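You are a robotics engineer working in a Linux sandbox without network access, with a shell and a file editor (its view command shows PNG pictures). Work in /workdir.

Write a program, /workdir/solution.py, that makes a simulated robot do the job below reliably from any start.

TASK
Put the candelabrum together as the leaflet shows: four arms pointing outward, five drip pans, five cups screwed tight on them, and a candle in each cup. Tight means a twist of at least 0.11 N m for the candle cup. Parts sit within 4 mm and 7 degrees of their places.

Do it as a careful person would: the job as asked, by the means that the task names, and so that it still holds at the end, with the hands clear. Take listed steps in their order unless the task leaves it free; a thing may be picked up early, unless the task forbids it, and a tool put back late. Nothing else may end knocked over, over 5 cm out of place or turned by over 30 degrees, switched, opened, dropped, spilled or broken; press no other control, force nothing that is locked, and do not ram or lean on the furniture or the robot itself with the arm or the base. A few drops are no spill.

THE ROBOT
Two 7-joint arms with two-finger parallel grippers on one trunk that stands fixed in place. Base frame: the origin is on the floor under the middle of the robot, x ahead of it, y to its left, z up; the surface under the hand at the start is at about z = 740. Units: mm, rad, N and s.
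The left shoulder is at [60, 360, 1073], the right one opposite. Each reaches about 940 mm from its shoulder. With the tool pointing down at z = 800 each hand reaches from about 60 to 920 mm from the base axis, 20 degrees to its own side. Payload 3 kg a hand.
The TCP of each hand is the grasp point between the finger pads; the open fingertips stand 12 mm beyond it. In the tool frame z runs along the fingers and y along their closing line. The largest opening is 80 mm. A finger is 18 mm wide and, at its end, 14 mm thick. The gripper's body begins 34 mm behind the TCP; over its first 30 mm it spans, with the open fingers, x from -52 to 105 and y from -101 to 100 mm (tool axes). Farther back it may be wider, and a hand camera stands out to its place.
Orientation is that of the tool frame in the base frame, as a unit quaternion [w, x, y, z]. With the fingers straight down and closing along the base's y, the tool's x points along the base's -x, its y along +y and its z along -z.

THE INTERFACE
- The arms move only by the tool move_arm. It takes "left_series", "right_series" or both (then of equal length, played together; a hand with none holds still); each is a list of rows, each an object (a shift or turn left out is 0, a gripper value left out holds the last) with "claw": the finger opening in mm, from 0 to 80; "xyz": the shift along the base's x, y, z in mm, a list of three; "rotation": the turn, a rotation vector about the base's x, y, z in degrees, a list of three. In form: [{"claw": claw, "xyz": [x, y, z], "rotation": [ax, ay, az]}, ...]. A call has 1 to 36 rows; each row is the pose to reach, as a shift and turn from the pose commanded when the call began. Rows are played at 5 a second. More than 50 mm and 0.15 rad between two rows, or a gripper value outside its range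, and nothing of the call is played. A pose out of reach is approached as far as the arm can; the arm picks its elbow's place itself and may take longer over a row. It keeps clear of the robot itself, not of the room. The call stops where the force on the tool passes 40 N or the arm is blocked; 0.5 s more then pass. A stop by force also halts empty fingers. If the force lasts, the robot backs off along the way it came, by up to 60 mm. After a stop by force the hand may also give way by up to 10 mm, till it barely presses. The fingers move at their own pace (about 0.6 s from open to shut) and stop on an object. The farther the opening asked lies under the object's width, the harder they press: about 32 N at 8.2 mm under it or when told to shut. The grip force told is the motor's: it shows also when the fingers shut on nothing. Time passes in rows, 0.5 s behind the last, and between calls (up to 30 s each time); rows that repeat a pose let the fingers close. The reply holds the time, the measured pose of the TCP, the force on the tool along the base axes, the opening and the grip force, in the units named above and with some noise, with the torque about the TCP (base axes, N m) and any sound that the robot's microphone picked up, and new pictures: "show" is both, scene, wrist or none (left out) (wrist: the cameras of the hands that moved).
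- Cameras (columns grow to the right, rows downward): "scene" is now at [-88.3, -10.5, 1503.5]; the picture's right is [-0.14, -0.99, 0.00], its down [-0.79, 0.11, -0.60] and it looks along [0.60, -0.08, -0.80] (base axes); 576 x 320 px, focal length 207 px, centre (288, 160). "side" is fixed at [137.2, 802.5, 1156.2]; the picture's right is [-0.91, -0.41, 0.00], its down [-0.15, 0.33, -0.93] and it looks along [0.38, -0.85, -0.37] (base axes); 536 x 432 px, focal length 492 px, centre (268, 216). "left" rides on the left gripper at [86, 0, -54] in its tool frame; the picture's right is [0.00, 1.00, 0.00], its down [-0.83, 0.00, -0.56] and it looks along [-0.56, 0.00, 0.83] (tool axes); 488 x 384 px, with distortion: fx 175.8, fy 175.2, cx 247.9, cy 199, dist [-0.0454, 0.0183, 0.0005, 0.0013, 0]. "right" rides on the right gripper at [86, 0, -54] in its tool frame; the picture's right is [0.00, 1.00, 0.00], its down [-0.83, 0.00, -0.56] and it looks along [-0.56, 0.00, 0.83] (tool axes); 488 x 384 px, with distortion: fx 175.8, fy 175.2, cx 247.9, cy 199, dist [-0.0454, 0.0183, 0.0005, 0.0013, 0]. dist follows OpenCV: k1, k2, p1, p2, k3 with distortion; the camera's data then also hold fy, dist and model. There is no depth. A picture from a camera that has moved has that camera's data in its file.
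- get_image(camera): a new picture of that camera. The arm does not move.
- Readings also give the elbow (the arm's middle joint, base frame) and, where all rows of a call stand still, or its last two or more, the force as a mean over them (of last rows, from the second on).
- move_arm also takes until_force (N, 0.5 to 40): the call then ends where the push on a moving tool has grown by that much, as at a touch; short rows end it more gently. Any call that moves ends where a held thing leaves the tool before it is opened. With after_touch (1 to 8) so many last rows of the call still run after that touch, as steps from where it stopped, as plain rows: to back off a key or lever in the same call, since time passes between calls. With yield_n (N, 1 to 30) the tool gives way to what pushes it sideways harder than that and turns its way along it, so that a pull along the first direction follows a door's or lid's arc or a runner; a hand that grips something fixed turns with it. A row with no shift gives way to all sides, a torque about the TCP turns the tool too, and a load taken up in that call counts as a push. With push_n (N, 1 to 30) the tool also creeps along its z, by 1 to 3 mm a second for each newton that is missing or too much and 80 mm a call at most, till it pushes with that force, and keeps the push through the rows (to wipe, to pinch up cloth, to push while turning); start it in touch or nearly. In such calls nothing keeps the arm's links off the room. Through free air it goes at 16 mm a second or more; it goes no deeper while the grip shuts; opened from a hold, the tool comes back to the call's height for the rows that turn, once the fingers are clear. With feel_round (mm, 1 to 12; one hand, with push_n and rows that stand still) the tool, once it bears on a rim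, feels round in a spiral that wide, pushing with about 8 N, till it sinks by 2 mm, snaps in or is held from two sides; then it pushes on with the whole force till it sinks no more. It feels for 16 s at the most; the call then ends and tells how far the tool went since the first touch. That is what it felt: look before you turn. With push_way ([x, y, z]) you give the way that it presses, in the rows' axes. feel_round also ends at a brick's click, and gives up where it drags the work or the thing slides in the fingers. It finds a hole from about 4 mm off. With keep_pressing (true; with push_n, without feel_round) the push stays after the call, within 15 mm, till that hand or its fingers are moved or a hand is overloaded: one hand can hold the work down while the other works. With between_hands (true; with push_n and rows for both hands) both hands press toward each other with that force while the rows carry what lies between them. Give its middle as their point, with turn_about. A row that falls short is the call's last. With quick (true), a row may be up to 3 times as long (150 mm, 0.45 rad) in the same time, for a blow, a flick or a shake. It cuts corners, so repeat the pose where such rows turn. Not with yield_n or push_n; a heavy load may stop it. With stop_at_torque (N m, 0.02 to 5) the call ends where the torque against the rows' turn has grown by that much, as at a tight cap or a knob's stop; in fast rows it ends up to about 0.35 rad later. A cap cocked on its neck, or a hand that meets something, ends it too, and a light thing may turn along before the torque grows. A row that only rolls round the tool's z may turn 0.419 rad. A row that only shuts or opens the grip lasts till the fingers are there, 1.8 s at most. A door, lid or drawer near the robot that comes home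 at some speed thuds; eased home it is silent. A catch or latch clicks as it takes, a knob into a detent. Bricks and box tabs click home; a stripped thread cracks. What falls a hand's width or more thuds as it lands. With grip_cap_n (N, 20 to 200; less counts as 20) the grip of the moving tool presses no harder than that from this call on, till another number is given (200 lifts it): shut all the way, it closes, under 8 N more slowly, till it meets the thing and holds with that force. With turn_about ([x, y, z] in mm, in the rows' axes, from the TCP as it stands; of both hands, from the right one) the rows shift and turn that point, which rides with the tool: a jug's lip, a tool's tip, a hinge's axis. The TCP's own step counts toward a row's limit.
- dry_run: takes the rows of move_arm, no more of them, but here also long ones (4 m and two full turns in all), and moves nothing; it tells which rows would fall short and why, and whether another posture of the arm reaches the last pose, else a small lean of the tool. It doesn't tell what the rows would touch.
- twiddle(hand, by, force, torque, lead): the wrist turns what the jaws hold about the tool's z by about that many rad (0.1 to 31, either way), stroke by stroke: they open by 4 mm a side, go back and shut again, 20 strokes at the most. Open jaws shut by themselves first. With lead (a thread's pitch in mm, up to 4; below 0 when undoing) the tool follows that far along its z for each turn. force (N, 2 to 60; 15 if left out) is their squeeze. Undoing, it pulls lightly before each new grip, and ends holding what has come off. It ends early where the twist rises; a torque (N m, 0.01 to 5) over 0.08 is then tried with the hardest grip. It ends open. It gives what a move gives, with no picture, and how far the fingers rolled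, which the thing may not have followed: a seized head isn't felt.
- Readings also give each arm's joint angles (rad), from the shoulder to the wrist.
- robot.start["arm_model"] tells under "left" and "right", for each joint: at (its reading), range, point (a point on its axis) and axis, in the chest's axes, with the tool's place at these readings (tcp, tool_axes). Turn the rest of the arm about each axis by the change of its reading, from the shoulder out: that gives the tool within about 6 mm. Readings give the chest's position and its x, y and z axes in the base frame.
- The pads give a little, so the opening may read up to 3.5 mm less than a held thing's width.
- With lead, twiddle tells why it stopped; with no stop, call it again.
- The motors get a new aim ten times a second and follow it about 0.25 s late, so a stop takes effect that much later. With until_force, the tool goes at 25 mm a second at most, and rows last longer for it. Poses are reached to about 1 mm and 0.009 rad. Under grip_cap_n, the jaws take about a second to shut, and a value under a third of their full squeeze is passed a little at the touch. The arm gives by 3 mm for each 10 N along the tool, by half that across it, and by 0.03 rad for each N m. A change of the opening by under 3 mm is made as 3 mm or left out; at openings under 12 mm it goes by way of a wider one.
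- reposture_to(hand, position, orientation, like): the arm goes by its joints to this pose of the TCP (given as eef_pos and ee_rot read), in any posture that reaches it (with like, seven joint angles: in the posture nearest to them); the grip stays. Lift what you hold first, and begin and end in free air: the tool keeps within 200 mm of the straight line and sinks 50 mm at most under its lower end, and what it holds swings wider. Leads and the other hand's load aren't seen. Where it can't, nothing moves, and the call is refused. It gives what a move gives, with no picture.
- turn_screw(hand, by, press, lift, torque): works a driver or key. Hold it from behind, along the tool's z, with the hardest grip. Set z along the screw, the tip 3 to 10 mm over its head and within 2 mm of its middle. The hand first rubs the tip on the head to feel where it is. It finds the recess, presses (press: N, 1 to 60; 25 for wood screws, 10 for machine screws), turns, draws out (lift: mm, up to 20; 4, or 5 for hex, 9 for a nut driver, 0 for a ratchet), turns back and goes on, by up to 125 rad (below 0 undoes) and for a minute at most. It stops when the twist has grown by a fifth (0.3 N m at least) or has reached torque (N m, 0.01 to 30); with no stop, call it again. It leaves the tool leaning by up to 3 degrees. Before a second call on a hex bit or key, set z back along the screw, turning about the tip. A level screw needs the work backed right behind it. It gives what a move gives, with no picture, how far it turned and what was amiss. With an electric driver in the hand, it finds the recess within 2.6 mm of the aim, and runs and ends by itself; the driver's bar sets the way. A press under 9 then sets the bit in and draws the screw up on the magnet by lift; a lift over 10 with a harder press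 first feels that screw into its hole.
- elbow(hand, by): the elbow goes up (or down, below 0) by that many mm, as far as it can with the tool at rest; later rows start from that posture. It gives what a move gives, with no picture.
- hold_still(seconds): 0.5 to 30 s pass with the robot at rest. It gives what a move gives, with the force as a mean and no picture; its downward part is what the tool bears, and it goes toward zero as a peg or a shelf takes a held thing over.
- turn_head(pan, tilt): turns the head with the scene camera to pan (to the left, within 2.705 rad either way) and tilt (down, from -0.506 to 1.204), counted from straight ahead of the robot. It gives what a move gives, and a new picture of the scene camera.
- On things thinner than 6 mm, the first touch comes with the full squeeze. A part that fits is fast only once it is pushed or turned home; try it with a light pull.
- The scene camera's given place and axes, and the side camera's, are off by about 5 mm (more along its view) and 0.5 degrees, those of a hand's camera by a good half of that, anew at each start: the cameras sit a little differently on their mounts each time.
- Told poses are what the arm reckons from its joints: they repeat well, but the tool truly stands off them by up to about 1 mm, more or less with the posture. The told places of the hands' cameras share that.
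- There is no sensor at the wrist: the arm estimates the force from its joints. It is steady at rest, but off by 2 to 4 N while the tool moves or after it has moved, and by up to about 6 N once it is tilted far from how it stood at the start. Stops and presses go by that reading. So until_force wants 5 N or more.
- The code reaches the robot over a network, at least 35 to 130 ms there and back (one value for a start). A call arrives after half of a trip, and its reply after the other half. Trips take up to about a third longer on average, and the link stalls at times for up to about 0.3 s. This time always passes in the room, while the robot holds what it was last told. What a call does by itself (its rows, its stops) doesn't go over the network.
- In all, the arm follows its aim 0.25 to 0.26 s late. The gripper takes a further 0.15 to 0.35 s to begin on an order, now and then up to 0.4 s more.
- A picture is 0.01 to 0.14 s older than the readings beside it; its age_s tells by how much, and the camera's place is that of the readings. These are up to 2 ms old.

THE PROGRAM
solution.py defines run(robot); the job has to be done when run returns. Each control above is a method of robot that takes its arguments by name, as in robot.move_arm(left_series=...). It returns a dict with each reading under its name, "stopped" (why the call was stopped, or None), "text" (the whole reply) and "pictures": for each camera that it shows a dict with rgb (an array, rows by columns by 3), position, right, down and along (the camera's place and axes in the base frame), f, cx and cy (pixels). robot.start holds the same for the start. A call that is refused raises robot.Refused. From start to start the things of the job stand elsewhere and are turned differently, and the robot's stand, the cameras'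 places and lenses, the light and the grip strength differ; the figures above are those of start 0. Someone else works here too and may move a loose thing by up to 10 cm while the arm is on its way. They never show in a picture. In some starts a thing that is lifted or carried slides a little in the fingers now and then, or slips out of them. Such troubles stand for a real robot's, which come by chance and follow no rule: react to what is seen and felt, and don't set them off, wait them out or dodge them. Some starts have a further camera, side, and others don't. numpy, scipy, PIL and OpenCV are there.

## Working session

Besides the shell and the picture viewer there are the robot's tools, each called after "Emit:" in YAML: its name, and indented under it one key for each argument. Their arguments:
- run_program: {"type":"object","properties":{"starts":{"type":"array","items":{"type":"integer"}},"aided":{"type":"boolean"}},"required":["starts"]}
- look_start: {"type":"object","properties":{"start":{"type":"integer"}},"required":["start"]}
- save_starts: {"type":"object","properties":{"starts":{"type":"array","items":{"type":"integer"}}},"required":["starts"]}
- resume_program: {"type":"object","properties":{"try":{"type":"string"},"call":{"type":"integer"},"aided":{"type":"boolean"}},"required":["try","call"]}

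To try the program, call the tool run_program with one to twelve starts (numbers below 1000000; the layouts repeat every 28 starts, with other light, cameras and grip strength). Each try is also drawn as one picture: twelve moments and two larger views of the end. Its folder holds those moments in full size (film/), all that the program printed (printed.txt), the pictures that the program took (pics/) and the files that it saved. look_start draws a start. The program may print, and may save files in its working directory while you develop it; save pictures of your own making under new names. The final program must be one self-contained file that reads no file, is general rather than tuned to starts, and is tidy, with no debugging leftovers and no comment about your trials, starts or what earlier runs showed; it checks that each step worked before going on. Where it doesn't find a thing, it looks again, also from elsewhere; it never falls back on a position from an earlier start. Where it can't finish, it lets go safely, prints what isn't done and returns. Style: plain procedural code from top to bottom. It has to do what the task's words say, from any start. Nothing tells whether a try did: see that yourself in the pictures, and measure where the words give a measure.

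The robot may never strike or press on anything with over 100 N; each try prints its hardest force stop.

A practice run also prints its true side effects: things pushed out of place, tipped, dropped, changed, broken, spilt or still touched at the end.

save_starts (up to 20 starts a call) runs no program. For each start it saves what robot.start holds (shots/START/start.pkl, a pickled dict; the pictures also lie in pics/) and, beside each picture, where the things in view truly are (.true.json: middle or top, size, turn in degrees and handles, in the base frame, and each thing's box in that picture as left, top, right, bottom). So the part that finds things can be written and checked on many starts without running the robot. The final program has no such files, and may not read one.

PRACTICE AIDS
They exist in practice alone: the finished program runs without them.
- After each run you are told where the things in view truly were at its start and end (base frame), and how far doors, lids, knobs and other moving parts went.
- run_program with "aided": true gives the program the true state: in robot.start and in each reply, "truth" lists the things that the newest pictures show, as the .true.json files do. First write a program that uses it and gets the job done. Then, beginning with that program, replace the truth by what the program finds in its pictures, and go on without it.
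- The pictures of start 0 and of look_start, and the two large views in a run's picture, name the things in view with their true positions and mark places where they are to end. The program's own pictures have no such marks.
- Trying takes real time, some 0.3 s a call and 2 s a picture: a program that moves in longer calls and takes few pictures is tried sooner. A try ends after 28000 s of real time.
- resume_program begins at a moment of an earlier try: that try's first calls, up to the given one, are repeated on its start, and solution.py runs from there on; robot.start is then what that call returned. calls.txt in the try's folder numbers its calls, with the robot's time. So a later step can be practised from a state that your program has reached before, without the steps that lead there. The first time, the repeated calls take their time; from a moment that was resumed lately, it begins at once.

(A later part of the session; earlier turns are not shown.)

```bash
cd /workdir && cut -c1-230 runs/013_start3/log.txt | grep -v "^\(left\|right\|chest\|head\|time\)" | grep -v found
```

```text
[16 40] cal right (494.4 -99.8 739.3 yaw 45.0 sl 0.0) 0.7739978790312677 [ 0.49  0.24 -1.28] [-0.19  0.04  0.28]
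[24 66] cal left (494.9 -100.2 740.0 yaw 45.2 sl 0.0) 0.7700153957013786 [ 1.28  1.68 -0.01] [-0.32  0.35 -0.07]
[24 66] ['foot(494.9 -100.2 740.0 yaw 45.2 sl 0.0) m0.65 c0.97', 'leaflet(727.2 -64.2 740.0 yaw 0.7 sl 0.0) m0.60 c0.69'] 2525
[24 66] no plan pan(618.4 -208.1 741.3 yaw 0.0 sl 0.0) m0.77 c0.98 table_goals
[26 66] PLAN pan(444.6 8.6 740.7 yaw 0.0 sl 0.0) m0.77 c0.90 left (444.6 7.0 755.6 yaw -90 tilt -12 lean 0) -> None (343.3 -255.0 754.9 yaw 180 tilt -12 lean 0) cost 4.4
[27 88]    refresh pan(444.9 8.8 740.1 yaw 0.0 sl 0.0) m0.81 c0.97 by [ 0.32  0.15 -0.56]  ERR [-0.1 -0.2  0.1]
[32 96]    held pan gap 48.4 met 0.56 by [-0.4  -0.1  -0.13] [-0.05 -0.29 -0.35] ERR [ 0.1 -0.4  0.5]
[32 96]   set down (343.5 -255.0 755.1 yaw 180 tilt -12 lean 0) 3.200523664788561
[35 103]    lowered [-0.5  -0.69 -0.  ] [1.0, -0.7, 0.7] True
[38 107]    refresh pan(344.9 -254.8 740.1 yaw -90.1 sl 0.3) m0.82 c0.96 by [0.53 0.83 0.11]  ERR [-0.   0.2  0.1]
[38 107] no plan pan(618.4 -208.1 741.3 yaw 0.0 sl 0.0) m0.77 c0.98 table_goals
[40 107] PLAN arm(578.6 291.6 739.4 yaw 139.7 sl 1.6) m0.58 c0.89 left (575.9 294.2 776.7 yaw -40 tilt 12 lean 0) -> 1 (478.1 -83.5 839.4 yaw -45 tilt 10 lean 0) cost 3.7
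[41 114]    refresh arm(578.9 290.3 740.0 yaw 139.5 sl 3.2) m0.61 c0.96 by [ 0.25 -1.32  0.66]  ERR [-0.1 -0.6  0.3]
[41 114]    refresh pan(607.9 227.4 740.3 yaw 0.0 sl 0.0) m0.69 c0.79 by [ 0.33 -0.38  0.52]  ERR [-0.1 -0.6  0.3]
[41 114]    refresh arm(464.2 213.8 740.3 yaw 90.6 sl 2.3) m0.68 c0.95 by [ 0.35 -1.39  1.51]  ERR [-0.2 -1.3  0.4]
[46 122]    held arm gap 13.7 met 0.71 by [-0.29  1.65 -0.66] [-1.8  -0.12 -0.01] ERR [-0.5 -0.5  0.4]
[47 125]    held arm gap 13.7 met 0.62 by [-0.   -0.36  0.08] [ 0.18 -0.17  0.06] ERR [-0.4 -1.   0.5]
[47 125]    mounted foot (494.9 -100.4 739.9 yaw 45.3 sl 0.0) met 0.82 match 0.97 by [-0.07 -0.2  -0.06] 
[47 125]    goal (478.3 -83.6 838.8 yaw -45 tilt 9 lean 1) target (479.9 -85.7 801.9 yaw 135.3 sl 0.0)
[49 129]    lowered [-0.1  -0.34  0.51] [0.1, 0.1, -2.0] True
[52 133]    mounted arm (479.8 -85.6 801.9 yaw 135.2 sl 1.0) met 0.77 match 0.97 by [ 0.07  0.49 -0.5 ] ERR [-0.8 -0.8  0.3]
[55 138] PLAN pan(618.4 -208.1 741.3 yaw 0.0 sl 0.0) m0.77 c0.98 right (618.0 -206.6 755.6 yaw 105 tilt -12 lean 0) -> 4 (494.8 -98.9 876.2 yaw 90 tilt -12 lean -0) cost 1.8
[56 143]    refresh pan(618.0 -208.1 739.9 yaw 0.0 sl 0.0) m0.80 c0.97 by [-0.41  0.05 -1.46]  ERR [-1.   0.9 -0.1]
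[56 143]    refresh cup(662.8 -272.1 739.6 yaw 0.0 sl 0.0) m0.81 c0.99 by [-0.04  0.37 -0.7 ]  ERR [-1.2  0.9 -0.4]
[56 143]    refresh cup(578.1 -280.6 739.9 yaw 0.0 sl 0.0) m0.75 c0.96 by [-0.77  0.52  0.93]  ERR [-0.9  0.4 -0.1]
[61 150]    held pan gap 48.8 met 0.69 by [-0.2 -0.1  0.5] [ 0.09 -0.14 -0.32] ERR [-0.7  0.6 -0.8]
[62 153]    held pan gap 48.8 met 0.64 by [-0.12 -0.43 -0.55] [ 0.03  0.05 -0.13] ERR [-0.4  0.2  0.1]
[62 153]    mounted foot (494.2 -99.5 740.0 yaw 44.8 sl 0.0) met 0.74 match 0.97 by [-0.61  0.93  0.09] 
[62 153]    goal (494.0 -97.9 876.8 yaw 90 tilt -12 lean -0) target (494.2 -99.5 862.0 yaw 44.8 sl 0.0)
[64 157]    lowered [-0.12  0.04  0.4 ] [-1.6, 1.1, 1.5] True
[67 161]    mounted pan (494.2 -99.0 862.1 yaw -14.3 sl 0.1) met 0.75 match 0.97 by [ 0.04  0.5  -0.28] ERR [-0.8  1.   0.1]
[70 165] PLAN pan(607.9 227.4 740.3 yaw 0.0 sl 0.0) m0.69 c0.79 left (609.4 226.6 755.6 yaw -30 tilt -12 lean 0) -> 1 (417.8 -24.8 850.1 yaw -75 tilt -12 lean 0) cost 1.8
[71 168]    refresh pan(607.9 227.4 740.3 yaw 0.0 sl 0.0) m0.81 c0.97 by [-0.01 -0.08  0.02]  ERR [-0.1 -0.6  0.3]
[71 168]    refresh pan(595.7 88.4 740.2 yaw 0.0 sl 0.0) m0.74 c0.78 by [ 0.93 -0.17  1.  ]  ERR [ 0.7 -0.6  0.2]
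[76 176]    held pan gap 48.9 met 0.64 by [0.06 0.85 0.06] [-0.23 -0.08  0.13] ERR [-0.1 -0.4 -0.2]
[77 178]    held pan gap 48.9 met 0.60 by [ 0.28 -0.17 -0.32] [ 0.   -0.03  0.16] ERR [-0.4  0.   0.1]
[77 178]    mounted arm (480.4 -84.5 802.6 yaw 135.6 sl 0.7) met 0.77 match 0.92 by [0.56 1.14 0.75] ERR [-0.4 -0.   1.3]
[77 178]    goal (417.9 -24.6 851.2 yaw -75 tilt -12 lean 0) target (417.6 -22.5 836.0 yaw 135.6 sl 0.0)
[79 182]    lowered [ 0.1  -0.64 -1.48] [0.1, -0.5, -1.3] True
[82 186]    mounted pan (417.7 -22.7 834.3 yaw -45.5 sl 1.3) met 0.67 match 0.98 by [ 0.06  0.52 -0.14] ERR [-0.3 -0.5  0.3]
[85 190] PLAN cup(662.8 -272.1 739.6 yaw 0.0 sl 0.0) m0.81 c0.99 right (662.8 -272.1 765.6 yaw 45 tilt 0 lean 0) -> 4 (494.2 -99.0 890.1 yaw 91 tilt 0 lean 0) cost 2.8
[86 194]    refresh cup(663.2 -271.9 739.5 yaw 0.0 sl 0.0) m0.85 c0.96 by [ 0.39  0.21 -0.12]  ERR [-0.8  1.1 -0.5]
[86 194]    refresh cup(617.7 -359.8 739.5 yaw 0.0 sl 0.0) m0.72 c0.98 by [-0.02  0.53 -0.6 ]  
[86 194]    refresh cup(578.5 -280.5 740.0 yaw 0.0 sl 0.0) m0.79 c0.94 by [0.4  0.15 0.13]  ERR [-0.5  0.5  0. ]
[91 201]    held cup gap 27.6 met 0.74 by [ 0.6   0.14 -0.39] [-0.1  -0.02 -0.02] ERR [-0.9  0.6 -0.2]
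[92 204]    held cup gap 27.6 met 0.73 by [0.37 0.3  0.37] [0.07 0.05 0.07] ERR [-0.7 -0.5 -0.1]
[92 204]    mounted pan (494.0 -99.6 861.9 yaw -14.3 sl 0.2) met 0.74 match 0.97 by [-0.17 -0.59 -0.24] ERR [-1.   0.4 -0.1]
[92 204]    goal (494.2 -98.9 892.4 yaw 91 tilt -0 lean 0) target (494.0 -99.6 863.9 yaw -14.3 sl 0.0)
[94 207]    lowered [ 0.02 -0.25 -3.33] [0.8, -0.2, 1.7] True
[94 207] VARIANT 1
[95 207] touch (494.2 -99.1 889.1 yaw 91 tilt 0 lean 0) F [0.8, -0.2, 1.7] T [0.07, 0.22, 0.2] gap 27.6 gf 27.0 None None [495.0, -99.0, 880.0] -126.0 0 [864.0, 896.0]
[97 223] tw0 (494.3 -99.3 888.8 yaw 39 tilt 0 lean 0) F [0.1, 0.6, 1.4] T [-0.14, 0.15, -0.03] gap 42.8 gf 0.0 3.002 3 [495.0, -100.0, 880.0] 63.0 0 [864.0, 896.0]
[99 240] tw0 (493.6 -99.8 888.9 yaw -13 tilt -0 lean -0) F [0.6, 0.1, 0.4] T [-0.02, 0.03, -0.07] gap 44.9 gf 0.1 3.002 3 [494.0, -100.0, 880.0] -110.0 0 [864.0, 896.0]
[102 243]    mounted cup (493.4 -99.9 864.0 yaw -58.5 sl 0.2) met 0.79 match 0.97 by [ 0.47 -0.42  0.67] ERR [-0.5  0.2  0. ]
[102 243] TIGHTEN 4
[103 243] released (493.5 -99.3 938.9 yaw -13 tilt 0 lean 0) F [-1.5, 0.9, 0.2] T [-0.19, -0.29, 0.1] gap 40.8 gf 0.0 None None [494.0, -100.0, 880.0] -110.0 0 [864.0, 896.0]
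[106 248] down (493.5 -99.4 889.8 yaw 76 tilt -0 lean 0) F [1.1, 0.5, 1.5] T [-0.13, 0.03, 0.03] gap 40.8 gf 0.1 None None [494.0, -100.0, 880.0] -110.0 0 [864.0, 896.0]
[108 267] tw (494.2 -100.3 889.7 yaw -30 tilt 0 lean 0) F [-0.8, 0.0, 0.2] T [0.03, -0.05, -0.03] gap 44.1 gf 0.0 4.992 3 [494.0, -100.0, 880.0] -34.0 0 [864.0, 896.0]
[110 296] tw (494.2 -99.9 889.3 yaw 44 tilt 0 lean 0) F [-0.2, -0.2, 1.0] T [0.01, 0.04, -0.02] gap 43.6 gf 0.0 4.992 3 [494.0, -100.0, 880.0] 44.0 0 [864.0, 896.0]
[112 315] tw (494.1 -100.3 888.9 yaw -62 tilt -0 lean -0) F [0.1, -0.7, -0.1] T [0.01, 0.03, 0.11] gap 42.5 gf 0.0 4.992 3 [495.0, -100.0, 880.0] 118.0 0 [864.0, 896.0]
[114 343] tw (493.4 -100.2 888.7 yaw 12 tilt 0 lean 1) F [0.0, 0.6, 1.1] T [0.03, 0.12, -0.03] gap 42.5 gf 0.1 4.992 3 [494.0, -100.0, 880.0] -168.0 0 [864.0, 896.0]
[116 371] tw (494.1 -100.4 888.3 yaw 87 tilt 0 lean 0) F [-0.3, 0.0, 0.9] T [0.02, 0.02, 0.0] gap 42.5 gf 0.0 4.992 3 [495.0, -101.0, 880.0] -94.0 0 [864.0, 896.0]
[118 390] tw (493.9 -100.4 888.6 yaw -19 tilt -1 lean 1) F [-0.6, -0.4, 0.7] T [0.1, -0.04, -0.05] gap 42.5 gf 0.0 4.992 3 [495.0, -100.0, 880.0] -20.0 0 [864.0, 896.0]
[118 390] time_s: 390.4
fingers rolled: 4.992
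strokes: 3
[120 392] grip (493.8 -100.4 888.4 yaw -19 tilt -1 lean 1) F [-0.5, -0.2, 0.7] T [0.14, -0.04, -0.08] gap 27.6 gf 26.4 None None [495.0, -101.0, 880.0] -20.0 0 [864.0, 896.0]
[122 393] pull (493.9 -100.4 890.1 yaw -19 tilt -1 lean 1) F [-0.3, -0.5, 0.4] T [0.12, 0.0, -0.13] gap 27.4 gf 27.1 None None [495.0, -101.0, 882.0] -20.0 0 [866.0, 898.0]
[124 394] back (493.9 -100.2 888.4 yaw -19 tilt -1 lean 1) F [-0.9, -0.1, 2.6] T [0.04, -0.01, -0.09] gap 27.6 gf 27.0 None None [495.0, -101.0, 880.0] -20.0 0 [864.0, 896.0]
[126 416] tw 0.30 (494.1 -100.4 888.7 yaw -13 tilt -1 lean 1) F [-1.4, -0.7, 0.6] T [0.14, -0.09, 0.05] gap 42.8 gf 0.1 2.007 3 [495.0, -100.0, 880.0] -137.0 0 [864.0, 896.0]
[128 432] tw 0.45 (494.4 -101.2 888.6 yaw -67 tilt -1 lean 0) F [0.1, 0.2, 0.4] T [-0.03, 0.1, -0.06] gap 44.9 gf 0.0 2.007 2 [495.0, -101.0, 880.0] 109.0 0 [864.0, 896.0]
[130 454] tw 0.60 (495.0 -100.7 888.2 yaw -61 tilt -1 lean 0) F [-1.4, 0.2, 0.1] T [0.04, -0.17, 0.03] gap 43.8 gf 0.1 2.007 2 [495.0, -100.0, 880.0] -6.0 0 [864.0, 896.0]
[132 475] tw 1.00 (495.1 -100.8 887.5 yaw -55 tilt -0 lean -0) F [0.5, 0.0, 1.1] T [0.02, 0.0, 0.11] gap 45.2 gf 0.0 2.007 2 [495.0, -100.0, 880.0] -121.0 0 [864.0, 896.0]
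[135 477] PLAN cup(578.5 -280.5 740.0 yaw 0.0 sl 0.0) m0.79 c0.94 right (578.5 -280.5 766.0 yaw 60 tilt 0 lean 0) -> 1 (417.7 -22.6 862.3 yaw 94 tilt 0 lean 0) cost 2.9
[136 482]    refresh cup(577.4 -280.9 739.5 yaw 0.0 sl 0.0) m0.82 c0.96 by [-1.09 -0.46 -0.5 ]  ERR [-1.6  0.1 -0.5]
[136 482]    refresh cup(616.8 -360.4 739.1 yaw 0.0 sl 0.0) m0.76 c0.97 by [-0.95 -0.68 -0.44]  
[141 489]    held cup gap 29.0 met 0.79 by [-0.2  -0.15 -0.15] [-0.03  0.05 -0.2 ] ERR [-1.   0.2 -0.8]
[142 493]    held cup gap 29.0 met 0.81 by [0.16 0.03 0.2 ] [ 0.13  0.01 -0.36] ERR [-0.9 -0.6 -0.4]
[142 493]    mounted pan (416.6 -22.6 834.0 yaw -45.5 sl 0.9) met 0.73 match 0.95 by [-1.12  0.04 -0.34] ERR [-0.4  0.5 -0. ]
[142 493]    goal (416.8 -22.4 864.6 yaw 94 tilt -0 lean 0) target (416.6 -22.6 836.0 yaw -45.5 sl 0.0)
[144 497]    lowered [ 0.57  0.73 -3.53] [-0.7, -1.6, 3.5] True
[144 497] VARIANT 0
[145 497] touch (417.4 -21.7 861.1 yaw 94 tilt -0 lean 0) F [-0.7, -1.6, 3.5] T [0.18, -0.09, 0.04] gap 29.0 gf 26.7 None None [418.0, -22.0, 852.0] 151.0 0 [836.0, 868.0]
[146 498]    off aim right [-0.2 -1.  -1.1] [0. 0. 0.] (417.4 -21.7 861.1 yaw -85.5 sl 179.6)
[148 500]    mounted cup (417.1 -22.3 836.7 yaw 34.8 sl 1.1) met 0.84 match 0.93 by [-0.04 -0.47  1.22] ERR [-1.1 -0.1  0.7]
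[148 500] TIGHTEN 1
[149 500] released (417.0 -22.8 910.6 yaw 94 tilt -0 lean 0) F [0.6, -0.2, -1.2] T [0.01, 0.1, -0.09] gap 41.0 gf 0.0 None None [418.0, -22.0, 852.0] 151.0 1 [836.0, 869.0]
[152 503] down (416.2 -22.2 862.2 yaw 89 tilt 0 lean 0) F [-1.6, 0.2, 1.9] T [0.05, -0.11, 0.05] gap 41.0 gf 0.0 None None [418.0, -22.0, 852.0] 151.0 1 [836.0, 869.0]
[154 522] tw (416.4 -22.6 862.4 yaw -17 tilt 0 lean 0) F [-0.6, 0.4, -0.4] T [-0.01, 0.0, 0.02] gap 44.6 gf 0.0 4.992 3 [417.0, -22.0, 852.0] -135.0 1 [836.0, 869.0]
[156 550] tw (416.0 -22.5 862.3 yaw 57 tilt 1 lean -0) F [-0.2, 1.0, 0.4] T [-0.04, 0.0, -0.12] gap 44.7 gf 0.0 4.992 3 [417.0, -22.0, 852.0] -61.0 1 [836.0, 869.0]
[158 570] tw (416.3 -22.7 862.3 yaw -50 tilt 0 lean 1) F [0.8, 0.2, -0.9] T [0.04, 0.23, -0.19] gap 44.3 gf 0.1 4.992 3 [417.0, -22.0, 852.0] 14.0 1 [836.0, 869.0]
[160 598] tw (416.4 -23.1 863.0 yaw 25 tilt 0 lean 0) F [0.0, -1.3, -1.1] T [0.18, 0.04, 0.04] gap 44.2 gf 0.0 4.992 3 [417.0, -23.0, 852.0] 89.0 1 [836.0, 869.0]
[162 626] tw (415.9 -22.9 862.6 yaw 99 tilt 0 lean -0) F [-1.6, -1.0, 0.4] T [0.19, -0.07, -0.05] gap 44.3 gf 0.0 4.992 3 [417.0, -23.0, 852.0] 163.0 1 [836.0, 869.0]
[164 646] tw (415.3 -22.6 862.8 yaw -7 tilt 0 lean 0) F [0.5, 0.7, 1.0] T [0.0, 0.09, 0.03] gap 44.3 gf 0.0 4.992 3 [417.0, -22.0, 852.0] -123.0 1 [836.0, 869.0]
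[164 646] time_s: 645.6
fingers rolled: 4.992
strokes: 3
[166 647] grip (415.3 -22.6 862.8 yaw -7 tilt 0 lean 0) F [0.5, 0.6, 1.0] T [0.0, 0.1, 0.03] gap 27.9 gf 26.8 None None [417.0, -23.0, 852.0] -122.0 1 [836.0, 869.0]
[168 648] pull (415.1 -22.7 864.1 yaw -7 tilt 0 lean 0) F [0.4, 0.4, 0.4] T [0.01, 0.1, 0.03] gap 27.9 gf 26.6 None None [417.0, -23.0, 854.0] -122.0 1 [837.0, 870.0]
[170 649] back (415.4 -22.6 863.0 yaw -7 tilt 0 lean 0) F [0.8, 0.3, 1.7] T [0.03, 0.17, 0.09] gap 27.9 gf 26.6 None None [417.0, -23.0, 853.0] -122.0 1 [836.0, 869.0]
[172 671] tw 0.30 (415.8 -22.8 863.0 yaw -0 tilt 0 lean 0) F [0.0, 0.2, -1.7] T [-0.02, 0.05, 0.07] gap 43.4 gf 0.0 2.007 3 [417.0, -23.0, 852.0] 118.0 1 [836.0, 869.0]
[174 694] tw 0.45 (416.6 -22.2 863.4 yaw 6 tilt 1 lean 0) F [-1.1, 0.2, -0.5] T [-0.01, -0.17, -0.05] gap 44.5 gf 0.0 2.007 3 [417.0, -22.0, 852.0] 5.0 1 [836.0, 869.0]
[176 709] tw 0.60 (415.8 -23.0 863.4 yaw -48 tilt 0 lean 1) F [-1.5, 0.0, 0.5] T [0.08, -0.11, -0.09] gap 42.4 gf 0.2 2.007 2 [416.0, -22.0, 852.0] -110.0 1 [836.0, 869.0]
[178 731] tw 1.00 (416.3 -23.2 863.4 yaw -42 tilt 0 lean 0) F [-0.5, 0.8, -0.2] T [0.08, -0.02, -0.06] gap 44.5 gf 0.1 2.007 2 [417.0, -23.0, 852.0] 137.0 1 [836.0, 869.0]
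[181 733] PLAN candle(554.4 -459.9 743.7 yaw 0.0 sl 0.0) m0.82 c0.84 right (554.4 -459.9 815.7 yaw 30 tilt 0 lean 0) -> 1 (416.9 -22.1 922.7 yaw 85 tilt 0 lean 0) cost 1.7
[182 737]    refresh candle(554.7 -460.3 744.4 yaw 0.0 sl 0.0) m0.91 c0.95 by [ 0.33 -0.32  0.73]  ERR [-0.3  0.7 -0.6]
[182 737]    refresh candle(448.4 -467.2 744.9 yaw 0.0 sl 0.0) m0.87 c0.70 by [ 0.29  0.05 -0.08]  ERR [-0.6  0.8 -0.1]
[182 737]    refresh candle(501.4 -463.9 744.9 yaw 0.0 sl 0.0) m0.89 c0.90 by [ 0.57  0.29 -0.27]  ERR [-0.6  0.1 -0.1]
[187 744]    held candle gap 19.9 met 0.84 by [ 0.06  0.48 -0.21] [ 0.12 -0.21 -0.05] ERR [-0.6  0.5 -0.3]
[188 748]    held candle gap 19.9 met 0.86 by [ 0.31  0.11 -0.14] [-0.18  0.22 -0.02] ERR [-0.2  0.  -0.6]
[188 748]    mounted cup (416.1 -23.7 837.0 yaw 34.8 sl 1.1) met 0.80 match 0.00 by [-1.07 -1.42  0.35] ERR [-1.1 -0.5  1. ]
[188 748]    goal (416.1 -23.4 922.6 yaw 85 tilt -0 lean -0) target (415.9 -23.5 851.0 yaw 34.8 sl 0.0)
[190 753]    lowered [ 0.21  0.89 -0.28] [-0.2, 0.6, 2.0] True
[194 757]    mounted candle (417.0 -21.5 850.2 yaw 54.9 sl 0.9) met 0.74 match 0.77 by [-0.05  0.87 -0.41] ERR [-0.6  0.9 -0.8]
[196 757] PLAN candle(501.4 -463.9 744.9 yaw 0.0 sl 0.0) m0.89 c0.90 right (501.4 -463.9 816.9 yaw 30 tilt 0 lean 0) -> 4 (493.4 -99.8 950.0 yaw 71 tilt 0 lean 0) cost 1.7
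[197 761]    refresh candle(501.3 -464.1 744.6 yaw 0.0 sl 0.0) m0.89 c0.91 by [-0.12 -0.25 -0.36]  ERR [-0.7 -0.1 -0.4]
[197 761]    refresh candle(448.4 -467.4 744.6 yaw 0.0 sl 0.0) m0.89 c0.90 by [ 0.04 -0.21 -0.27]  ERR [-0.6  0.6 -0.4]
[197 761]    refresh candle(395.4 -470.9 744.7 yaw 0.0 sl 0.0) m0.86 c0.80 by [ 0.02 -0.34 -0.55]  ERR [-0.6  1.1 -0.3]
[197 761]    refresh cup(388.1 -376.1 741.0 yaw 0.0 sl 0.0) m0.88 c0.94 by [-1.15 -0.46  0.33]  
[202 768]    held candle gap 19.9 met 0.84 by [-0.35 -0.19 -0.53] [-0.31 -0.07  0.01] ERR [ 0.1  0.4 -0.5]
[203 771]    held candle gap 19.9 met 0.85 by [-0.3   0.17  0.06] [-0.15 -0.09 -0.01] ERR [ 0.1  0.7 -0.7]
[203 771]    mounted cup (494.1 -99.9 865.0 yaw -58.5 sl 0.3) met 0.81 match 0.51 by [ 0.74 -0.06  0.96] ERR [-0.8  0.   1. ]
[203 771]    goal (494.2 -100.4 949.8 yaw 71 tilt -0 lean -0) target (494.2 -100.0 879.0 yaw -58.5 sl 0.0)
[205 776]    lowered [ 0.02  0.06 -0.05] [0.3, 1.4, 0.8] True
[209 780]    mounted candle (494.1 -100.1 878.7 yaw 41.6 sl 0.2) met 0.90 match 0.75 by [-0.1  -0.22 -0.27] ERR [-0.9 -0.3 -0.3]
[209 780] END cpu 32
```

```bash
cd /workdir && for s in 0 2; do echo == $s; cut -c1-210 runs/013_start$s/log.txt | grep  "^\[" | grep -v "found\|refresh\|goal\|dry\|no plan" | cut -c1-200 | head -75; done
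```

```text
== 0
[16 39] cal right (494.8 -100.3 739.6 yaw 44.9 sl 0.0) 0.7012734766818753 [-0.61 -1.58  3.22] [-0.02  0.1   0.29]
[24 65] cal left (494.8 -100.8 739.6 yaw 45.0 sl 0.0) 0.7082350946139404 [4.93 1.89 4.03] [0.05 0.14 0.08]
[24 65] ['foot(494.8 -100.8 739.6 yaw 45.0 sl 0.0) m0.48 c0.82', 'leaflet(757.8 -132.9 740.0 yaw -0.4 sl 0.0) m0.55 c0.65'] 2657
[28 90] PLAN arm(347.0 245.8 741.2 yaw -86.9 sl 3.4) m0.52 c0.68 right (347.0 244.9 778.7 yaw 93 tilt 12 lean 0) -> 2 (477.7 -117.8 838.9 yaw 45 tilt 15 lean -0) cost 5.1
[34 103]    held arm gap 13.9 met 0.61 by [ 0.01 -0.3  -0.14] [-0.28 -0.24  0.38] ERR [-0.5 -0.1  0.6]
[35 106]    held arm gap 13.9 met 0.59 by [-0.28 -0.46 -0.25] [ 0.56 -0.04 -0.01] ERR [-0.3 -0.3  0.3]
[35 106]    mounted foot (494.8 -100.2 739.5 yaw 45.1 sl 0.0) met 0.85 match 0.96 by [ 0.03  0.66 -0.04] 
[37 110]    lowered [0.13 0.09 0.56] [-1.5, -1.3, -0.6] True
[40 114]    mounted arm (479.5 -114.9 801.5 yaw -134.8 sl 0.7) met 0.56 match 0.96 by [-0.65  0.14 -0.6 ] ERR [-1.2  0.4 -0.1]
[43 119] PLAN pan(381.3 -149.5 742.9 yaw 0.0 sl 0.0) m0.59 c0.86 left (378.4 -150.2 756.6 yaw -165 tilt -24 lean 0) -> 4 (491.8 -100.2 875.2 yaw -180 tilt -24 lean 0) cost 7.0
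[50 133]    held pan gap 48.5 met 0.59 by [-0.52  0.15  0.4 ] [-0.52 -0.59 -0.03] ERR [-0.2 -0.2 -0.3]
[51 135]    held pan gap 48.5 met 0.63 by [ 0.13 -0.13 -0.24] [0.15 0.1  0.23] ERR [-1.  -0.2 -0. ]
[51 135]    mounted foot (494.6 -101.0 739.8 yaw 45.0 sl 0.0) met 0.65 match 0.95 by [-0.17 -0.8   0.32] 
[53 139]    lowered [0.55 0.02 0.16] [0.4, 1.2, 1.9] True
[56 143]    mounted pan (495.9 -101.3 863.1 yaw -15.1 sl 0.5) met 0.66 match 0.95 by [ 0.69 -0.34  1.07] ERR [-0.  -1.3  1.1]
[59 143] PLAN pan(394.2 360.9 740.6 yaw 0.0 sl 0.0) m0.59 c0.82 left (397.1 358.1 756.6 yaw -45 tilt -24 lean 0) -> 2 (413.3 -176.1 850.5 yaw 160 tilt -24 lean -0) cost 3.5
[60 148] TROUBLE the pan isn't where it was
[61 150] SEARCH {'pan': 1} [array([394.26, 360.9 , 746.6 ])]
[66 162] PLAN pan(385.6 309.9 740.7 yaw 0.0 sl 0.0) m0.68 c0.96 left (388.4 307.1 756.6 yaw -45 tilt -24 lean 0) -> 2 (413.4 -176.1 850.4 yaw 160 tilt -24 lean -0) cost 3.6
[72 176]    held pan gap 48.5 met 0.66 by [0.05 0.35 0.36] [ 0.04 -0.43 -0.11] ERR [ 0.2 -0.6  0.2]
[73 181]    held pan gap 48.5 met 0.61 by [ 0.08 -0.02 -0.05] [-0.41  0.06  0.17] ERR [-0.5 -0.5 -0.1]
[73 181]    mounted arm (479.5 -115.8 801.9 yaw -134.6 sl 0.3) met 0.59 match 0.90 by [ 0.   -0.92  0.38] ERR [-0.9 -0.6  0.6]
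[75 185]    lowered [ 0.3  -1.1  -1.07] [-1.5, 1.7, 1.7] True
[76 186]    off aim left [-0.2  1.2 -1.1] [0. 0. 0.] (414.3 -178.0 850.4 yaw -20.0 sl 155.7)
[78 188]    mounted pan (418.8 -179.1 836.2 yaw -155.0 sl 3.2) met 0.73 match 0.93 by [0.89 0.55 1.94] ERR [ 1.  -1.3  2.2]
[80 188] PLAN cup(297.5 -116.9 741.5 yaw 0.0 sl 0.0) m0.74 c0.93 left (297.5 -116.9 767.5 yaw -75 tilt 0 lean 0) -> 4 (495.9 -101.3 891.1 yaw -130 tilt 0 lean -0) cost 3.3
[86 202]    held cup gap 27.7 met 0.66 by [ 0.17  0.12 -0.44] [ 0.01 -0.13 -0.02] ERR [-0.8 -0.3  0. ]
[87 205]    held cup gap 27.7 met 0.74 by [-0.05  0.44  0.12] [-0.09  0.01  0.03] ERR [-0.1 -0.6 -0.4]
[87 205]    mounted pan (495.2 -101.4 862.2 yaw -15.1 sl 0.2) met 0.66 match 0.96 by [-0.73 -0.02 -0.89] ERR [-0.8 -1.3  0.2]
[89 208]    lowered [-0.26  0.5   0.11] [-1.3, 0.4, 2.0] True
[89 208] VARIANT 1
[90 208] touch (494.6 -100.7 892.7 yaw -130 tilt -0 lean 0) F [-1.3, 0.4, 2.0] T [0.09, -0.25, 0.0] gap 27.7 gf 32.2 None None [495.0, -100.0, 883.0] 158.0 0 [867.0, 900.0]
[92 224] tw0 (494.8 -100.6 892.6 yaw 177 tilt -0 lean 0) F [-0.5, 1.2, 1.5] T [-0.08, -0.17, 0.09] gap 42.9 gf 0.0 3.002 3 [495.0, -100.0, 883.0] -14.0 0 [867.0, 899.0]
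[94 248] tw0 (494.6 -100.7 892.3 yaw -174 tilt -0 lean 0) F [-1.6, 1.6, 1.2] T [-0.07, -0.23, 0.12] gap 44.9 gf 0.1 3.002 3 [495.0, -100.0, 882.0] 174.0 0 [866.0, 899.0]
[97 251]    mounted cup (495.0 -100.6 866.2 yaw -99.8 sl 0.2) met 0.79 match 0.92 by [ 0.31  0.56 -0.71] ERR [-0.  -0.6  0.2]
[97 251] TIGHTEN 4
[98 251] released (494.3 -100.2 942.5 yaw -174 tilt -0 lean 0) F [0.7, 0.4, 3.8] T [0.07, -0.05, -0.01] gap 40.9 gf 0.1 None None [495.0, -100.0, 882.0] 174.0 0 [866.0, 899.0]
[101 256] down (495.2 -100.6 891.9 yaw -92 tilt -0 lean 0) F [-0.5, 1.1, 3.4] T [-0.06, -0.12, 0.08] gap 40.9 gf 0.0 None None [495.0, -100.0, 882.0] 174.0 0 [866.0, 899.0]
[103 276] tw (494.2 -100.4 891.7 yaw 162 tilt -0 lean 0) F [-1.5, 0.1, 2.4] T [0.01, -0.22, 0.03] gap 44.9 gf 0.0 4.992 3 [495.0, -100.0, 882.0] -113.0 0 [865.0, 898.0]
[105 305] tw (495.1 -100.0 891.0 yaw -124 tilt 0 lean 1) F [1.5, 0.4, 2.2] T [0.06, 0.09, 0.03] gap 44.9 gf 0.1 4.992 3 [495.0, -100.0, 881.0] -39.0 0 [865.0, 897.0]
[106 332]    STOP twiddle the twist at the wrist rose to the torque asked for
[107 332] tw (494.2 -99.8 890.7 yaw -55 tilt 0 lean 0) F [0.7, 0.6, 0.2] T [-0.07, -0.1, 0.15] gap 44.6 gf 0.0 2.705 4 [495.0, -100.0, 880.0] 161.0 0 [864.0, 897.0]
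[107 332] time_s: 331.7
[109 334] grip (494.2 -99.8 890.8 yaw -55 tilt 0 lean 0) F [0.6, 0.6, 0.2] T [-0.06, -0.11, 0.13] gap 27.7 gf 32.0 None None [495.0, -100.0, 880.0] 161.0 0 [864.0, 897.0]
[110 335]    off aim left [ 0.    0.   -1.92] [0. 0. 0.] (494.2 -99.8 892.7 yaw 125.4 sl 179.5)
[111 335] pull (494.2 -99.8 890.8 yaw -55 tilt 0 lean 0) F [1.1, 0.0, -5.1] T [-0.09, -0.12, 0.11] gap 27.7 gf 32.5 None None [495.0, -100.0, 880.0] 161.0 0 [864.0, 897.0]
[113 335] back (494.2 -99.8 890.8 yaw -55 tilt 0 lean 0) F [-0.6, 1.2, 0.2] T [-0.05, -0.08, 0.1] gap 27.7 gf 32.7 None None [495.0, -100.0, 880.0] 161.0 0 [864.0, 897.0]
[114 347]    STOP twiddle the twist at the wrist rose to the torque asked for
[115 347] tw 0.30 (494.1 -99.3 890.9 yaw -65 tilt 1 lean 0) F [1.1, -0.7, 0.9] T [0.1, 0.0, 0.09] gap 42.6 gf 0.1 0.035 2 [495.0, -100.0, 880.0] 159.0 0 [864.0, 897.0]
[117 358] tw 0.45 (490.5 -100.6 892.6 yaw 180 tilt -0 lean 0) F [-0.6, 0.5, 1.3] T [0.06, -0.19, -0.03] gap 44.6 gf 0.1 2.007 2 [495.0, -100.0, 880.0] 158.0 0 [864.0, 897.0]
[119 382] tw 0.60 (494.8 -100.4 892.2 yaw -173 tilt -0 lean 0) F [0.7, -0.3, 2.6] T [0.01, 0.01, 0.11] gap 44.2 gf 0.2 2.007 3 [495.0, -100.0, 880.0] 158.0 0 [864.0, 897.0]
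[121 406] tw 1.00 (493.6 -101.0 891.5 yaw -166 tilt -0 lean 0) F [-0.9, -0.3, 0.0] T [0.09, -0.11, -0.02] gap 43.6 gf 0.0 2.007 3 [495.0, -100.0, 880.0] 157.0 0 [864.0, 897.0]
[126 414] PLAN cup(614.3 -355.8 740.3 yaw 0.0 sl 0.0) m0.62 c0.82 right (614.3 -355.8 766.3 yaw 15 tilt 0 lean 0) -> 2 (418.8 -179.1 864.2 yaw 80 tilt 0 lean -0) cost 3.7
[132 425]    held cup gap 28.1 met 0.67 by [ 0.43 -0.14 -0.51] [-0.23 -0.06 -0.11] ERR [ 0.1 -0.  -0.7]
[133 428]    held cup gap 28.1 met 0.70 by [ 0.3   0.03 -0.01] [-0.09  0.25 -0.03] ERR [-0.6 -0.5 -0.7]
[133 428]    mounted pan (416.3 -178.8 837.7 yaw -155.1 sl 3.9) met 0.51 match 0.87 by [-2.5   0.26  1.44] ERR [-0.6 -4.2  3.7]
[135 431]    lowered [0.5  0.43 2.91] [0.0, -1.0, 2.2] True
[135 431] VARIANT 0
[136 431] touch (416.8 -178.5 870.6 yaw 80 tilt 0 lean -0) F [0.0, -1.0, 2.2] T [0.27, 0.1, -0.13] gap 28.1 gf 32.2 None None [417.0, -178.0, 862.0] -177.0 0 [846.0, 878.0]
[139 434]    mounted cup (421.6 -174.6 848.1 yaw 65.2 sl 0.2) met 0.24 match 0.00 by [4.71 3.78 2.56] ERR [ 4.5 12.4  8.1]
[139 434] TROUBLE the cup doesn't sit in its place
[142 436] PLAN cup(416.9 -178.4 845.6 yaw 65.2 sl 0.2) m-1.00 c-1.00 right (416.8 -178.5 871.6 yaw 90 tilt 0 lean 0) -> 2 (416.3 -178.9 865.7 yaw 90 tilt -0 lean 0) cost 4.4
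[143 438] TROUBLE the cup isn't where it was
[144 440] SEARCH {'cup': 1} [array([ 416.82, -178.51,  862.59])]
[147 453] SEARCH {'cup': 1} []
[160 484] PLAN cup(684.3 -280.9 740.8 yaw 0.0 sl 0.0) m0.71 c0.83 right (684.3 -280.9 766.8 yaw 30 tilt 0 lean 0) -> 2 (416.3 -178.9 865.7 yaw 95 tilt 0 lean 0) cost 3.7
[166 496]    held cup gap 28.4 met 0.70 by [ 0.32  0.1  -0.74] [0.12 0.02 0.46] 
[167 499]    held cup gap 28.4 met 0.78 by [ 0.23 -0.2   0.31] [0.16 0.06 0.22] 
[167 499]    mounted pan (416.9 -178.5 837.0 yaw -155.0 sl 5.0) met 0.52 match 0.20 by [ 0.66  0.29 -0.64] ERR [ 0.2 -2.9  3. ]
[168 500]    off aim right [2.34 1.69 5.08] [-0.02  0.1   0.14] (416.9 -177.9 879.1 yaw -85.1 sl 179.9)
[169 502]    lowered [ 1.44  1.89 11.78] [0.4, 1.8, 3.8] True
[170 518]    off aim right [-2.4  0.9 -2.7] [-1.06  0.04 -0.65] (418.3 -176.0 879.9 yaw -84.9 sl 179.7)
[170 518]    FELT [-0.96  2.79  9.08] [1.9, 0.7, 3.7]
[171 519]    off aim right [-1.6   0.   -1.52] [ 0.07  0.25 -0.  ] (415.9 -175.1 888.1 yaw -85.5 sl 179.2)
[172 521]    off aim right [-1.13 -0.02 -1.32] [ 0.3   0.12 -0.11] (414.7 -153.0 903.1 yaw -85.1 sl 179.9)
== 2
[16 40] cal right (645.1 -100.0 741.2 yaw 45.1 sl 0.0) 0.696331964036567 [-1.89 -1.1  -1.74] [0.18 0.1  0.07]
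[24 66] cal left (645.0 -100.2 739.5 yaw 45.3 sl 0.0) 0.6711740597183569 [ 1.46  1.04 -0.7 ] [-0.3   0.31 -0.55]
[24 66] ['foot(645.0 -100.2 739.5 yaw 45.3 sl 0.0) m0.40 c0.87', 'leaflet(891.7 -35.7 740.0 yaw -4.7 sl 0.0) m0.69 c0.71'] 2343
[28 88] PLAN cup(831.1 -63.3 739.1 yaw 0.0 sl 0.0) m0.67 c0.86 right (830.4 -63.7 765.0 yaw 30 tilt 12 lean 0) -> None (480.1 59.1 765.9 yaw 90 tilt 12 lean -0) cost 6.0
[33 99]    STOP move_arm stopped in row 3 (right hand): the held thing left the tool; the commanded pose is now the measured one
[33 99] TROUBLE stopped in row 3 (right hand): the held thing left the tool; the commanded pose is now the measured one
[34 101] SEARCH {'cup': 1} [array([830.8, -64.3, 791.1])]
[35 104]    off aim right [ 14.76   4.86 -37.7 ] [-4.8  -8.18 25.49] (782.1 -79.6 940.0 yaw 136.0 sl 165.0)
[36 106]    off aim right [ 13.72   8.98 -25.5 ] [  3.98  -5.   -56.17] (767.7 -92.2 940.0 yaw -114.0 sl 165.0)
[37 108]    off aim right [-49.6  -18.55 -22.04] [   7.28    0.88 -143.39] (828.3 -65.3 938.8 yaw -11.6 sl 165.3)
[38 108] TROUBLE row 1 steps farther than a row can; nothing moved
[39 110] SEARCH {'cup': 1} []
[52 142] PLAN arm(744.3 209.9 740.0 yaw 11.6 sl 1.6) m0.54 c0.81 left (748.0 210.5 777.4 yaw -168 tilt 12 lean 0) -> 1 (628.1 -83.5 839.0 yaw -45 tilt 10 lean 0) cost 5.3
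[59 156]    held arm gap 13.7 met 0.68 by [-0.33 -0.19 -1.21] [ 1.8  -0.49 -0.7 ] ERR [ 0.6 -0.2  0.9]
[60 162]    held arm gap 13.7 met 0.56 by [ 0.08 -0.39  0.2 ] [ 0.16  0.3  -0.11] ERR [0.5 0.5 0.4]
[60 162]    mounted foot (645.1 -100.0 739.5 yaw 45.2 sl 0.0) met 0.77 match 0.95 by [ 0.13  0.16 -0.07] 
[62 165]    lowered [0.63 0.05 1.23] [-0.6, 0.1, 0.6] True
[65 169]    mounted arm (630.4 -84.8 801.4 yaw 135.5 sl 0.6) met 0.63 match 0.94 by [-0.39  0.5  -1.32] ERR [0.7 0.7 0.2]
[67 169] PLAN pan(533.0 353.5 738.4 yaw 0.0 sl 0.0) m0.50 c0.69 left (534.1 351.6 755.6 yaw -60 tilt -12 lean 0) -> 1 (568.0 -24.9 852.3 yaw -85 tilt -12 lean 0) cost 1.7
[73 181]    held pan gap 49.0 met 0.44 by [ 0.12  0.07 -0.21] [ 0.02  0.14 -0.03] ERR [-0.7  0.1  0.6]
[74 184]    held pan gap 49.0 met 0.45 by [-0.09  0.16 -0.03] [ 0.04  0.08 -0.  ] ERR [0.6 0.9 0.4]
[74 184]    mounted arm (630.5 -84.5 802.8 yaw 135.5 sl 1.0) met 0.63 match 0.85 by [0.17 0.24 1.39] ERR [0.7 1.1 1.1]
[76 188]    lowered [-0.1  -0.55 -0.98] [0.1, -0.7, 1.9] True
[79 192]    mounted pan (567.4 -22.7 834.7 yaw -24.4 sl 0.8) met 0.52 match 0.97 by [-0.3   0.03  0.13] ERR [0.4 0.3 0.7]
[81 192] PLAN pan(865.1 298.7 741.2 yaw 0.0 sl 0.0) m0.49 c0.86 left (861.5 297.8 756.6 yaw -165 tilt -24 lean 0) -> 4 (641.3 -100.0 876.9 yaw -180 tilt -24 lean 0) cost 4.6
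[87 203]    held pan gap 48.6 met 0.58 by [-0.44 -0.04  0.25] [-0.11 -0.18 -0.19] ERR [ 0.5  0.3 -0. ]
[88 206]    held pan gap 48.6 met 0.56 by [-0.44  0.14  0.53] [-0.16 -0.79  0.14] ERR [0.  0.4 0. ]
[88 206]    mounted foot (645.1 -100.1 740.0 yaw 45.2 sl 0.0) met 0.63 match 0.96 by [ 0.03 -0.09  0.51] 
[90 210]    lowered [ 0.42  0.16 -0.49] [-0.2, -0.3, 0.4] True
[93 214]    mounted pan (646.0 -99.9 863.2 yaw -15.0 sl 0.4) met 0.60 match 0.85 by [0.48 0.06 1.72] ERR [0.  0.1 1.2]
[97 222] PLAN cup(569.9 -246.7 740.3 yaw 0.0 sl 0.0) m0.75 c0.87 right (569.9 -246.7 766.3 yaw 105 tilt 0 lean 0) -> 4 (646.0 -99.9 891.2 yaw 30 tilt 0 lean -0) cost 2.8
[103 233]    STOP move_arm stopped in row 3 (right hand): the held thing left the tool; the commanded pose is now the measured one
[103 233] TROUBLE stopped in row 3 (right hand): the held thing left the tool; the commanded pose is now the measured one
[104 235] SEARCH {'cup': 1} [array([ 570.2, -246.8,  829.7])]
[109 249] PLAN cup(660.6 -279.3 741.3 yaw 0.0 sl 0.0) m0.73 c0.96 right (660.6 -279.3 767.3 yaw 60 tilt 0 lean 0) -> 4 (646.0 -99.9 891.2 yaw 25 tilt 0 lean 0) cost 2.8
[115 262]    held cup gap 28.5 met 0.74 by [ 0.63  0.13 -0.7 ] [0.25 0.29 0.04] ERR [0.1 0.1 1.8]
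[116 265]    held cup gap 28.5 met 0.68 by [-0.14  0.02  0.26] [-0.    0.02  0.33] ERR [0.  0.4 1.8]
[116 265]    mounted pan (645.6 -99.8 863.7 yaw -15.0 sl 0.1) met 0.65 match 0.97 by [-0.41  0.13  0.51] ERR [-0.4  0.2  1.7]
[118 268]    lowered [ 0.21  0.12 -3.26] [1.0, 0.1, -0.4] True
[118 268] VARIANT 0
[119 268] touch (646.5 -99.3 891.0 yaw 25 tilt 0 lean -0) F [1.0, 0.1, -0.4] T [-0.02, 0.13, -0.28] gap 28.5 gf 39.5 None None [646.0, -100.0, 880.0] -5.0 0 [864.0, 896.0]
[122 272]    mounted cup (645.9 -99.6 865.3 yaw -35.4 sl 0.5) met 0.79 match 0.91 by [ 0.08  0.09 -0.17] ERR [-0.2  0.5  1.3]
[122 272] TIGHTEN 4
[123 272] released (646.0 -99.4 940.6 yaw 25 tilt 0 lean 0) F [1.1, 0.0, 0.7] T [-0.04, 0.2, -0.17] gap 41.4 gf 0.1 None None [646.0, -100.0, 880.0] -5.0 0 [864.0, 896.0]
[126 275] down (646.3 -99.3 891.6 yaw 69 tilt 0 lean 0) F [1.7, 1.2, 0.7] T [-0.16, 0.19, -0.31] gap 41.4 gf 0.0 None None [646.0, -100.0, 880.0] -5.0 0 [864.0, 896.0]
[128 296] tw (645.1 -100.6 891.2 yaw -38 tilt -0 lean 0) F [1.0, 0.5, 0.5] T [0.0, 0.22, -0.23] gap 43.7 gf 0.1 4.992 3 [645.0, -101.0, 880.0] 71.0 0 [864.0, 896.0]
[130 325] tw (645.2 -99.8 890.9 yaw 37 tilt -0 lean 0) F [-0.5, 1.7, -0.8] T [-0.05, 0.02, -0.33] gap 42.6 gf 0.0 4.992 3 [645.0, -100.0, 880.0] 145.0 0 [864.0, 896.0]
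[132 344] tw (645.5 -100.3 891.1 yaw -69 tilt -0 lean -0) F [1.4, 0.4, 0.3] T [-0.22, 0.13, -0.16] gap 43.3 gf 0.1 4.992 3 [645.0, -101.0, 880.0] -141.0 0 [864.0, 896.0]
[134 373] tw (645.8 -100.3 891.0 yaw 5 tilt -0 lean -0) F [1.2, 1.2, -0.2] T [-0.09, 0.24, -0.32] gap 42.6 gf 0.0 4.992 3 [645.0, -101.0, 880.0] -68.0 0 [864.0, 896.0]
[136 393] tw (644.9 -101.2 891.0 yaw -101 tilt 0 lean -1) F [0.9, 0.1, -1.0] T [-0.09, 0.09, -0.17] gap 42.6 gf 0.2 4.992 3 [645.0, -101.0, 880.0] 7.0 0 [864.0, 896.0]
[138 422] tw (645.3 -100.1 890.8 yaw -27 tilt -1 lean -1) F [1.2, -0.8, 0.1] T [0.05, 0.09, -0.18] gap 42.6 gf 0.0 4.992 3 [645.0, -101.0, 880.0] 81.0 0 [864.0, 896.0]
[138 422] time_s: 421.7
[140 424] grip (645.3 -100.1 890.6 yaw -27 tilt -1 lean -1) F [1.2, -0.8, 0.0] T [0.08, 0.11, -0.21] gap 27.4 gf 39.8 None None [645.0, -100.0, 880.0] 81.0 0 [864.0, 896.0]
[142 424] pull (645.4 -100.4 892.7 yaw -27 tilt -1 lean -1) F [1.8, -0.5, -1.7] T [0.06, 0.14, -0.32] gap 27.4 gf 40.3 None None [645.0, -100.0, 882.0] 81.0 0 [866.0, 898.0]
[144 425] back (645.3 -100.2 890.5 yaw -27 tilt -1 lean -1) F [1.2, 0.1, -0.1] T [-0.06, 0.08, -0.17] gap 27.4 gf 40.0 None None [645.0, -100.0, 880.0] 81.0 0 [864.0, 896.0]
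[146 440] tw 0.30 (645.2 -99.6 890.9 yaw -81 tilt 0 lean -1) F [1.7, 1.2, -0.1] T [-0.18, 0.03, -0.12] gap 42.6 gf 0.1 2.007 2 [645.0, -101.0, 880.0] -34.0 0 [864.0, 896.0]
[148 463] tw 0.45 (645.4 -101.1 890.2 yaw -76 tilt 0 lean -0) F [1.2, 0.7, -2.1] T [-0.02, 0.16, -0.34] gap 44.5 gf 0.1 2.007 2 [645.0, -100.0, 880.0] -148.0 0 [864.0, 896.0]
[150 486] tw 0.60 (645.3 -100.9 890.4 yaw -69 tilt 0 lean -1) F [0.7, 0.8, 0.3] T [-0.13, 0.11, -0.12] gap 42.9 gf 0.1 2.007 3 [645.0, -101.0, 880.0] 96.0 0 [864.0, 896.0]
[152 509] tw 1.00 (645.7 -100.1 890.9 yaw -63 tilt -0 lean -1) F [1.6, 0.4, 0.1] T [-0.1, 0.05, -0.24] gap 45.2 gf 0.0 2.007 3 [645.0, -100.0, 880.0] -21.0 0 [864.0, 896.0]
[155 510] PLAN cup(480.3 -185.9 739.7 yaw 0.0 sl 0.0) m0.74 c0.90 right (480.3 -185.9 765.7 yaw 75 tilt 0 lean 0) -> 1 (567.4 -22.7 862.7 yaw 91 tilt 0 lean 0) cost 2.9
[161 524]    STOP move_arm stopped in row 1 (right hand): the held thing left the tool; the commanded pose is now the measured one
[161 524] TROUBLE stopped in row 1 (right hand): the held thing left the tool; the commanded pose is now the measured one
[162 525] SEARCH {'cup': 1} [array([ 481.1, -184.8,  796.8])]
[167 538] PLAN cup(479.1 -184.8 740.7 yaw 0.0 sl 0.0) m0.73 c0.88 right (479.1 -184.8 766.7 yaw 75 tilt 0 lean 0) -> 1 (567.4 -22.7 862.7 yaw 91 tilt 0 lean 0) cost 2.9
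[173 553]    held cup gap 28.9 met 0.69 by [ 0.48  0.19 -0.95] [-0.17  0.13 -0.12] 
[174 555]    held cup gap 28.9 met 0.70 by [-0.35  0.11  0.02] [-0.14 -0.13 -0.13] 
[174 555]    mounted pan (567.5 -22.5 836.0 yaw -24.4 sl 0.7) met 0.66 match 0.92 by [0.11 0.22 1.23] ERR [0.5 0.6 2. ]
[176 558]    lowered [-0.15  0.82  0.5 ] [1.3, 1.4, 0.3] True
[176 558] VARIANT 1
[177 558] touch (567.3 -21.7 866.4 yaw 90 tilt -0 lean -1) F [1.3, 1.4, 0.3] T [-0.12, 0.11, -0.06] gap 28.9 gf 40.3 None None [645.0, -100.0, 880.0] -21.0 0 [864.0, 896.0]
[179 566] tw0 (568.3 -22.6 866.2 yaw -81 tilt -0 lean 0) F [2.4, -0.5, -0.9] T [-0.02, 0.33, -0.23] gap 44.8 gf 0.2 3.002 2 [645.0, -100.0, 880.0] -21.0 0 [864.0, 896.0]
[181 592] tw0 (568.3 -21.9 866.2 yaw -13 tilt -0 lean 0) F [1.1, -0.3, 0.2] T [0.1, 0.16, -0.19] gap 44.8 gf 0.1 3.002 3 [645.0, -100.0, 880.0] -21.0 0 [864.0, 896.0]
[184 595]    mounted cup (568.2 -22.2 839.4 yaw -88.2 sl 1.3) met 0.62 match 0.92 by [-0.05 -0.48 -1.86] 
[184 595] TIGHTEN 1
[185 595] released (568.2 -22.1 916.0 yaw -13 tilt 0 lean 0) F [1.8, 0.3, -0.8] T [-0.01, 0.26, -0.14] gap 41.0 gf 0.0 None None [645.0, -100.0, 880.0] -21.0 0 [864.0, 896.0]
```

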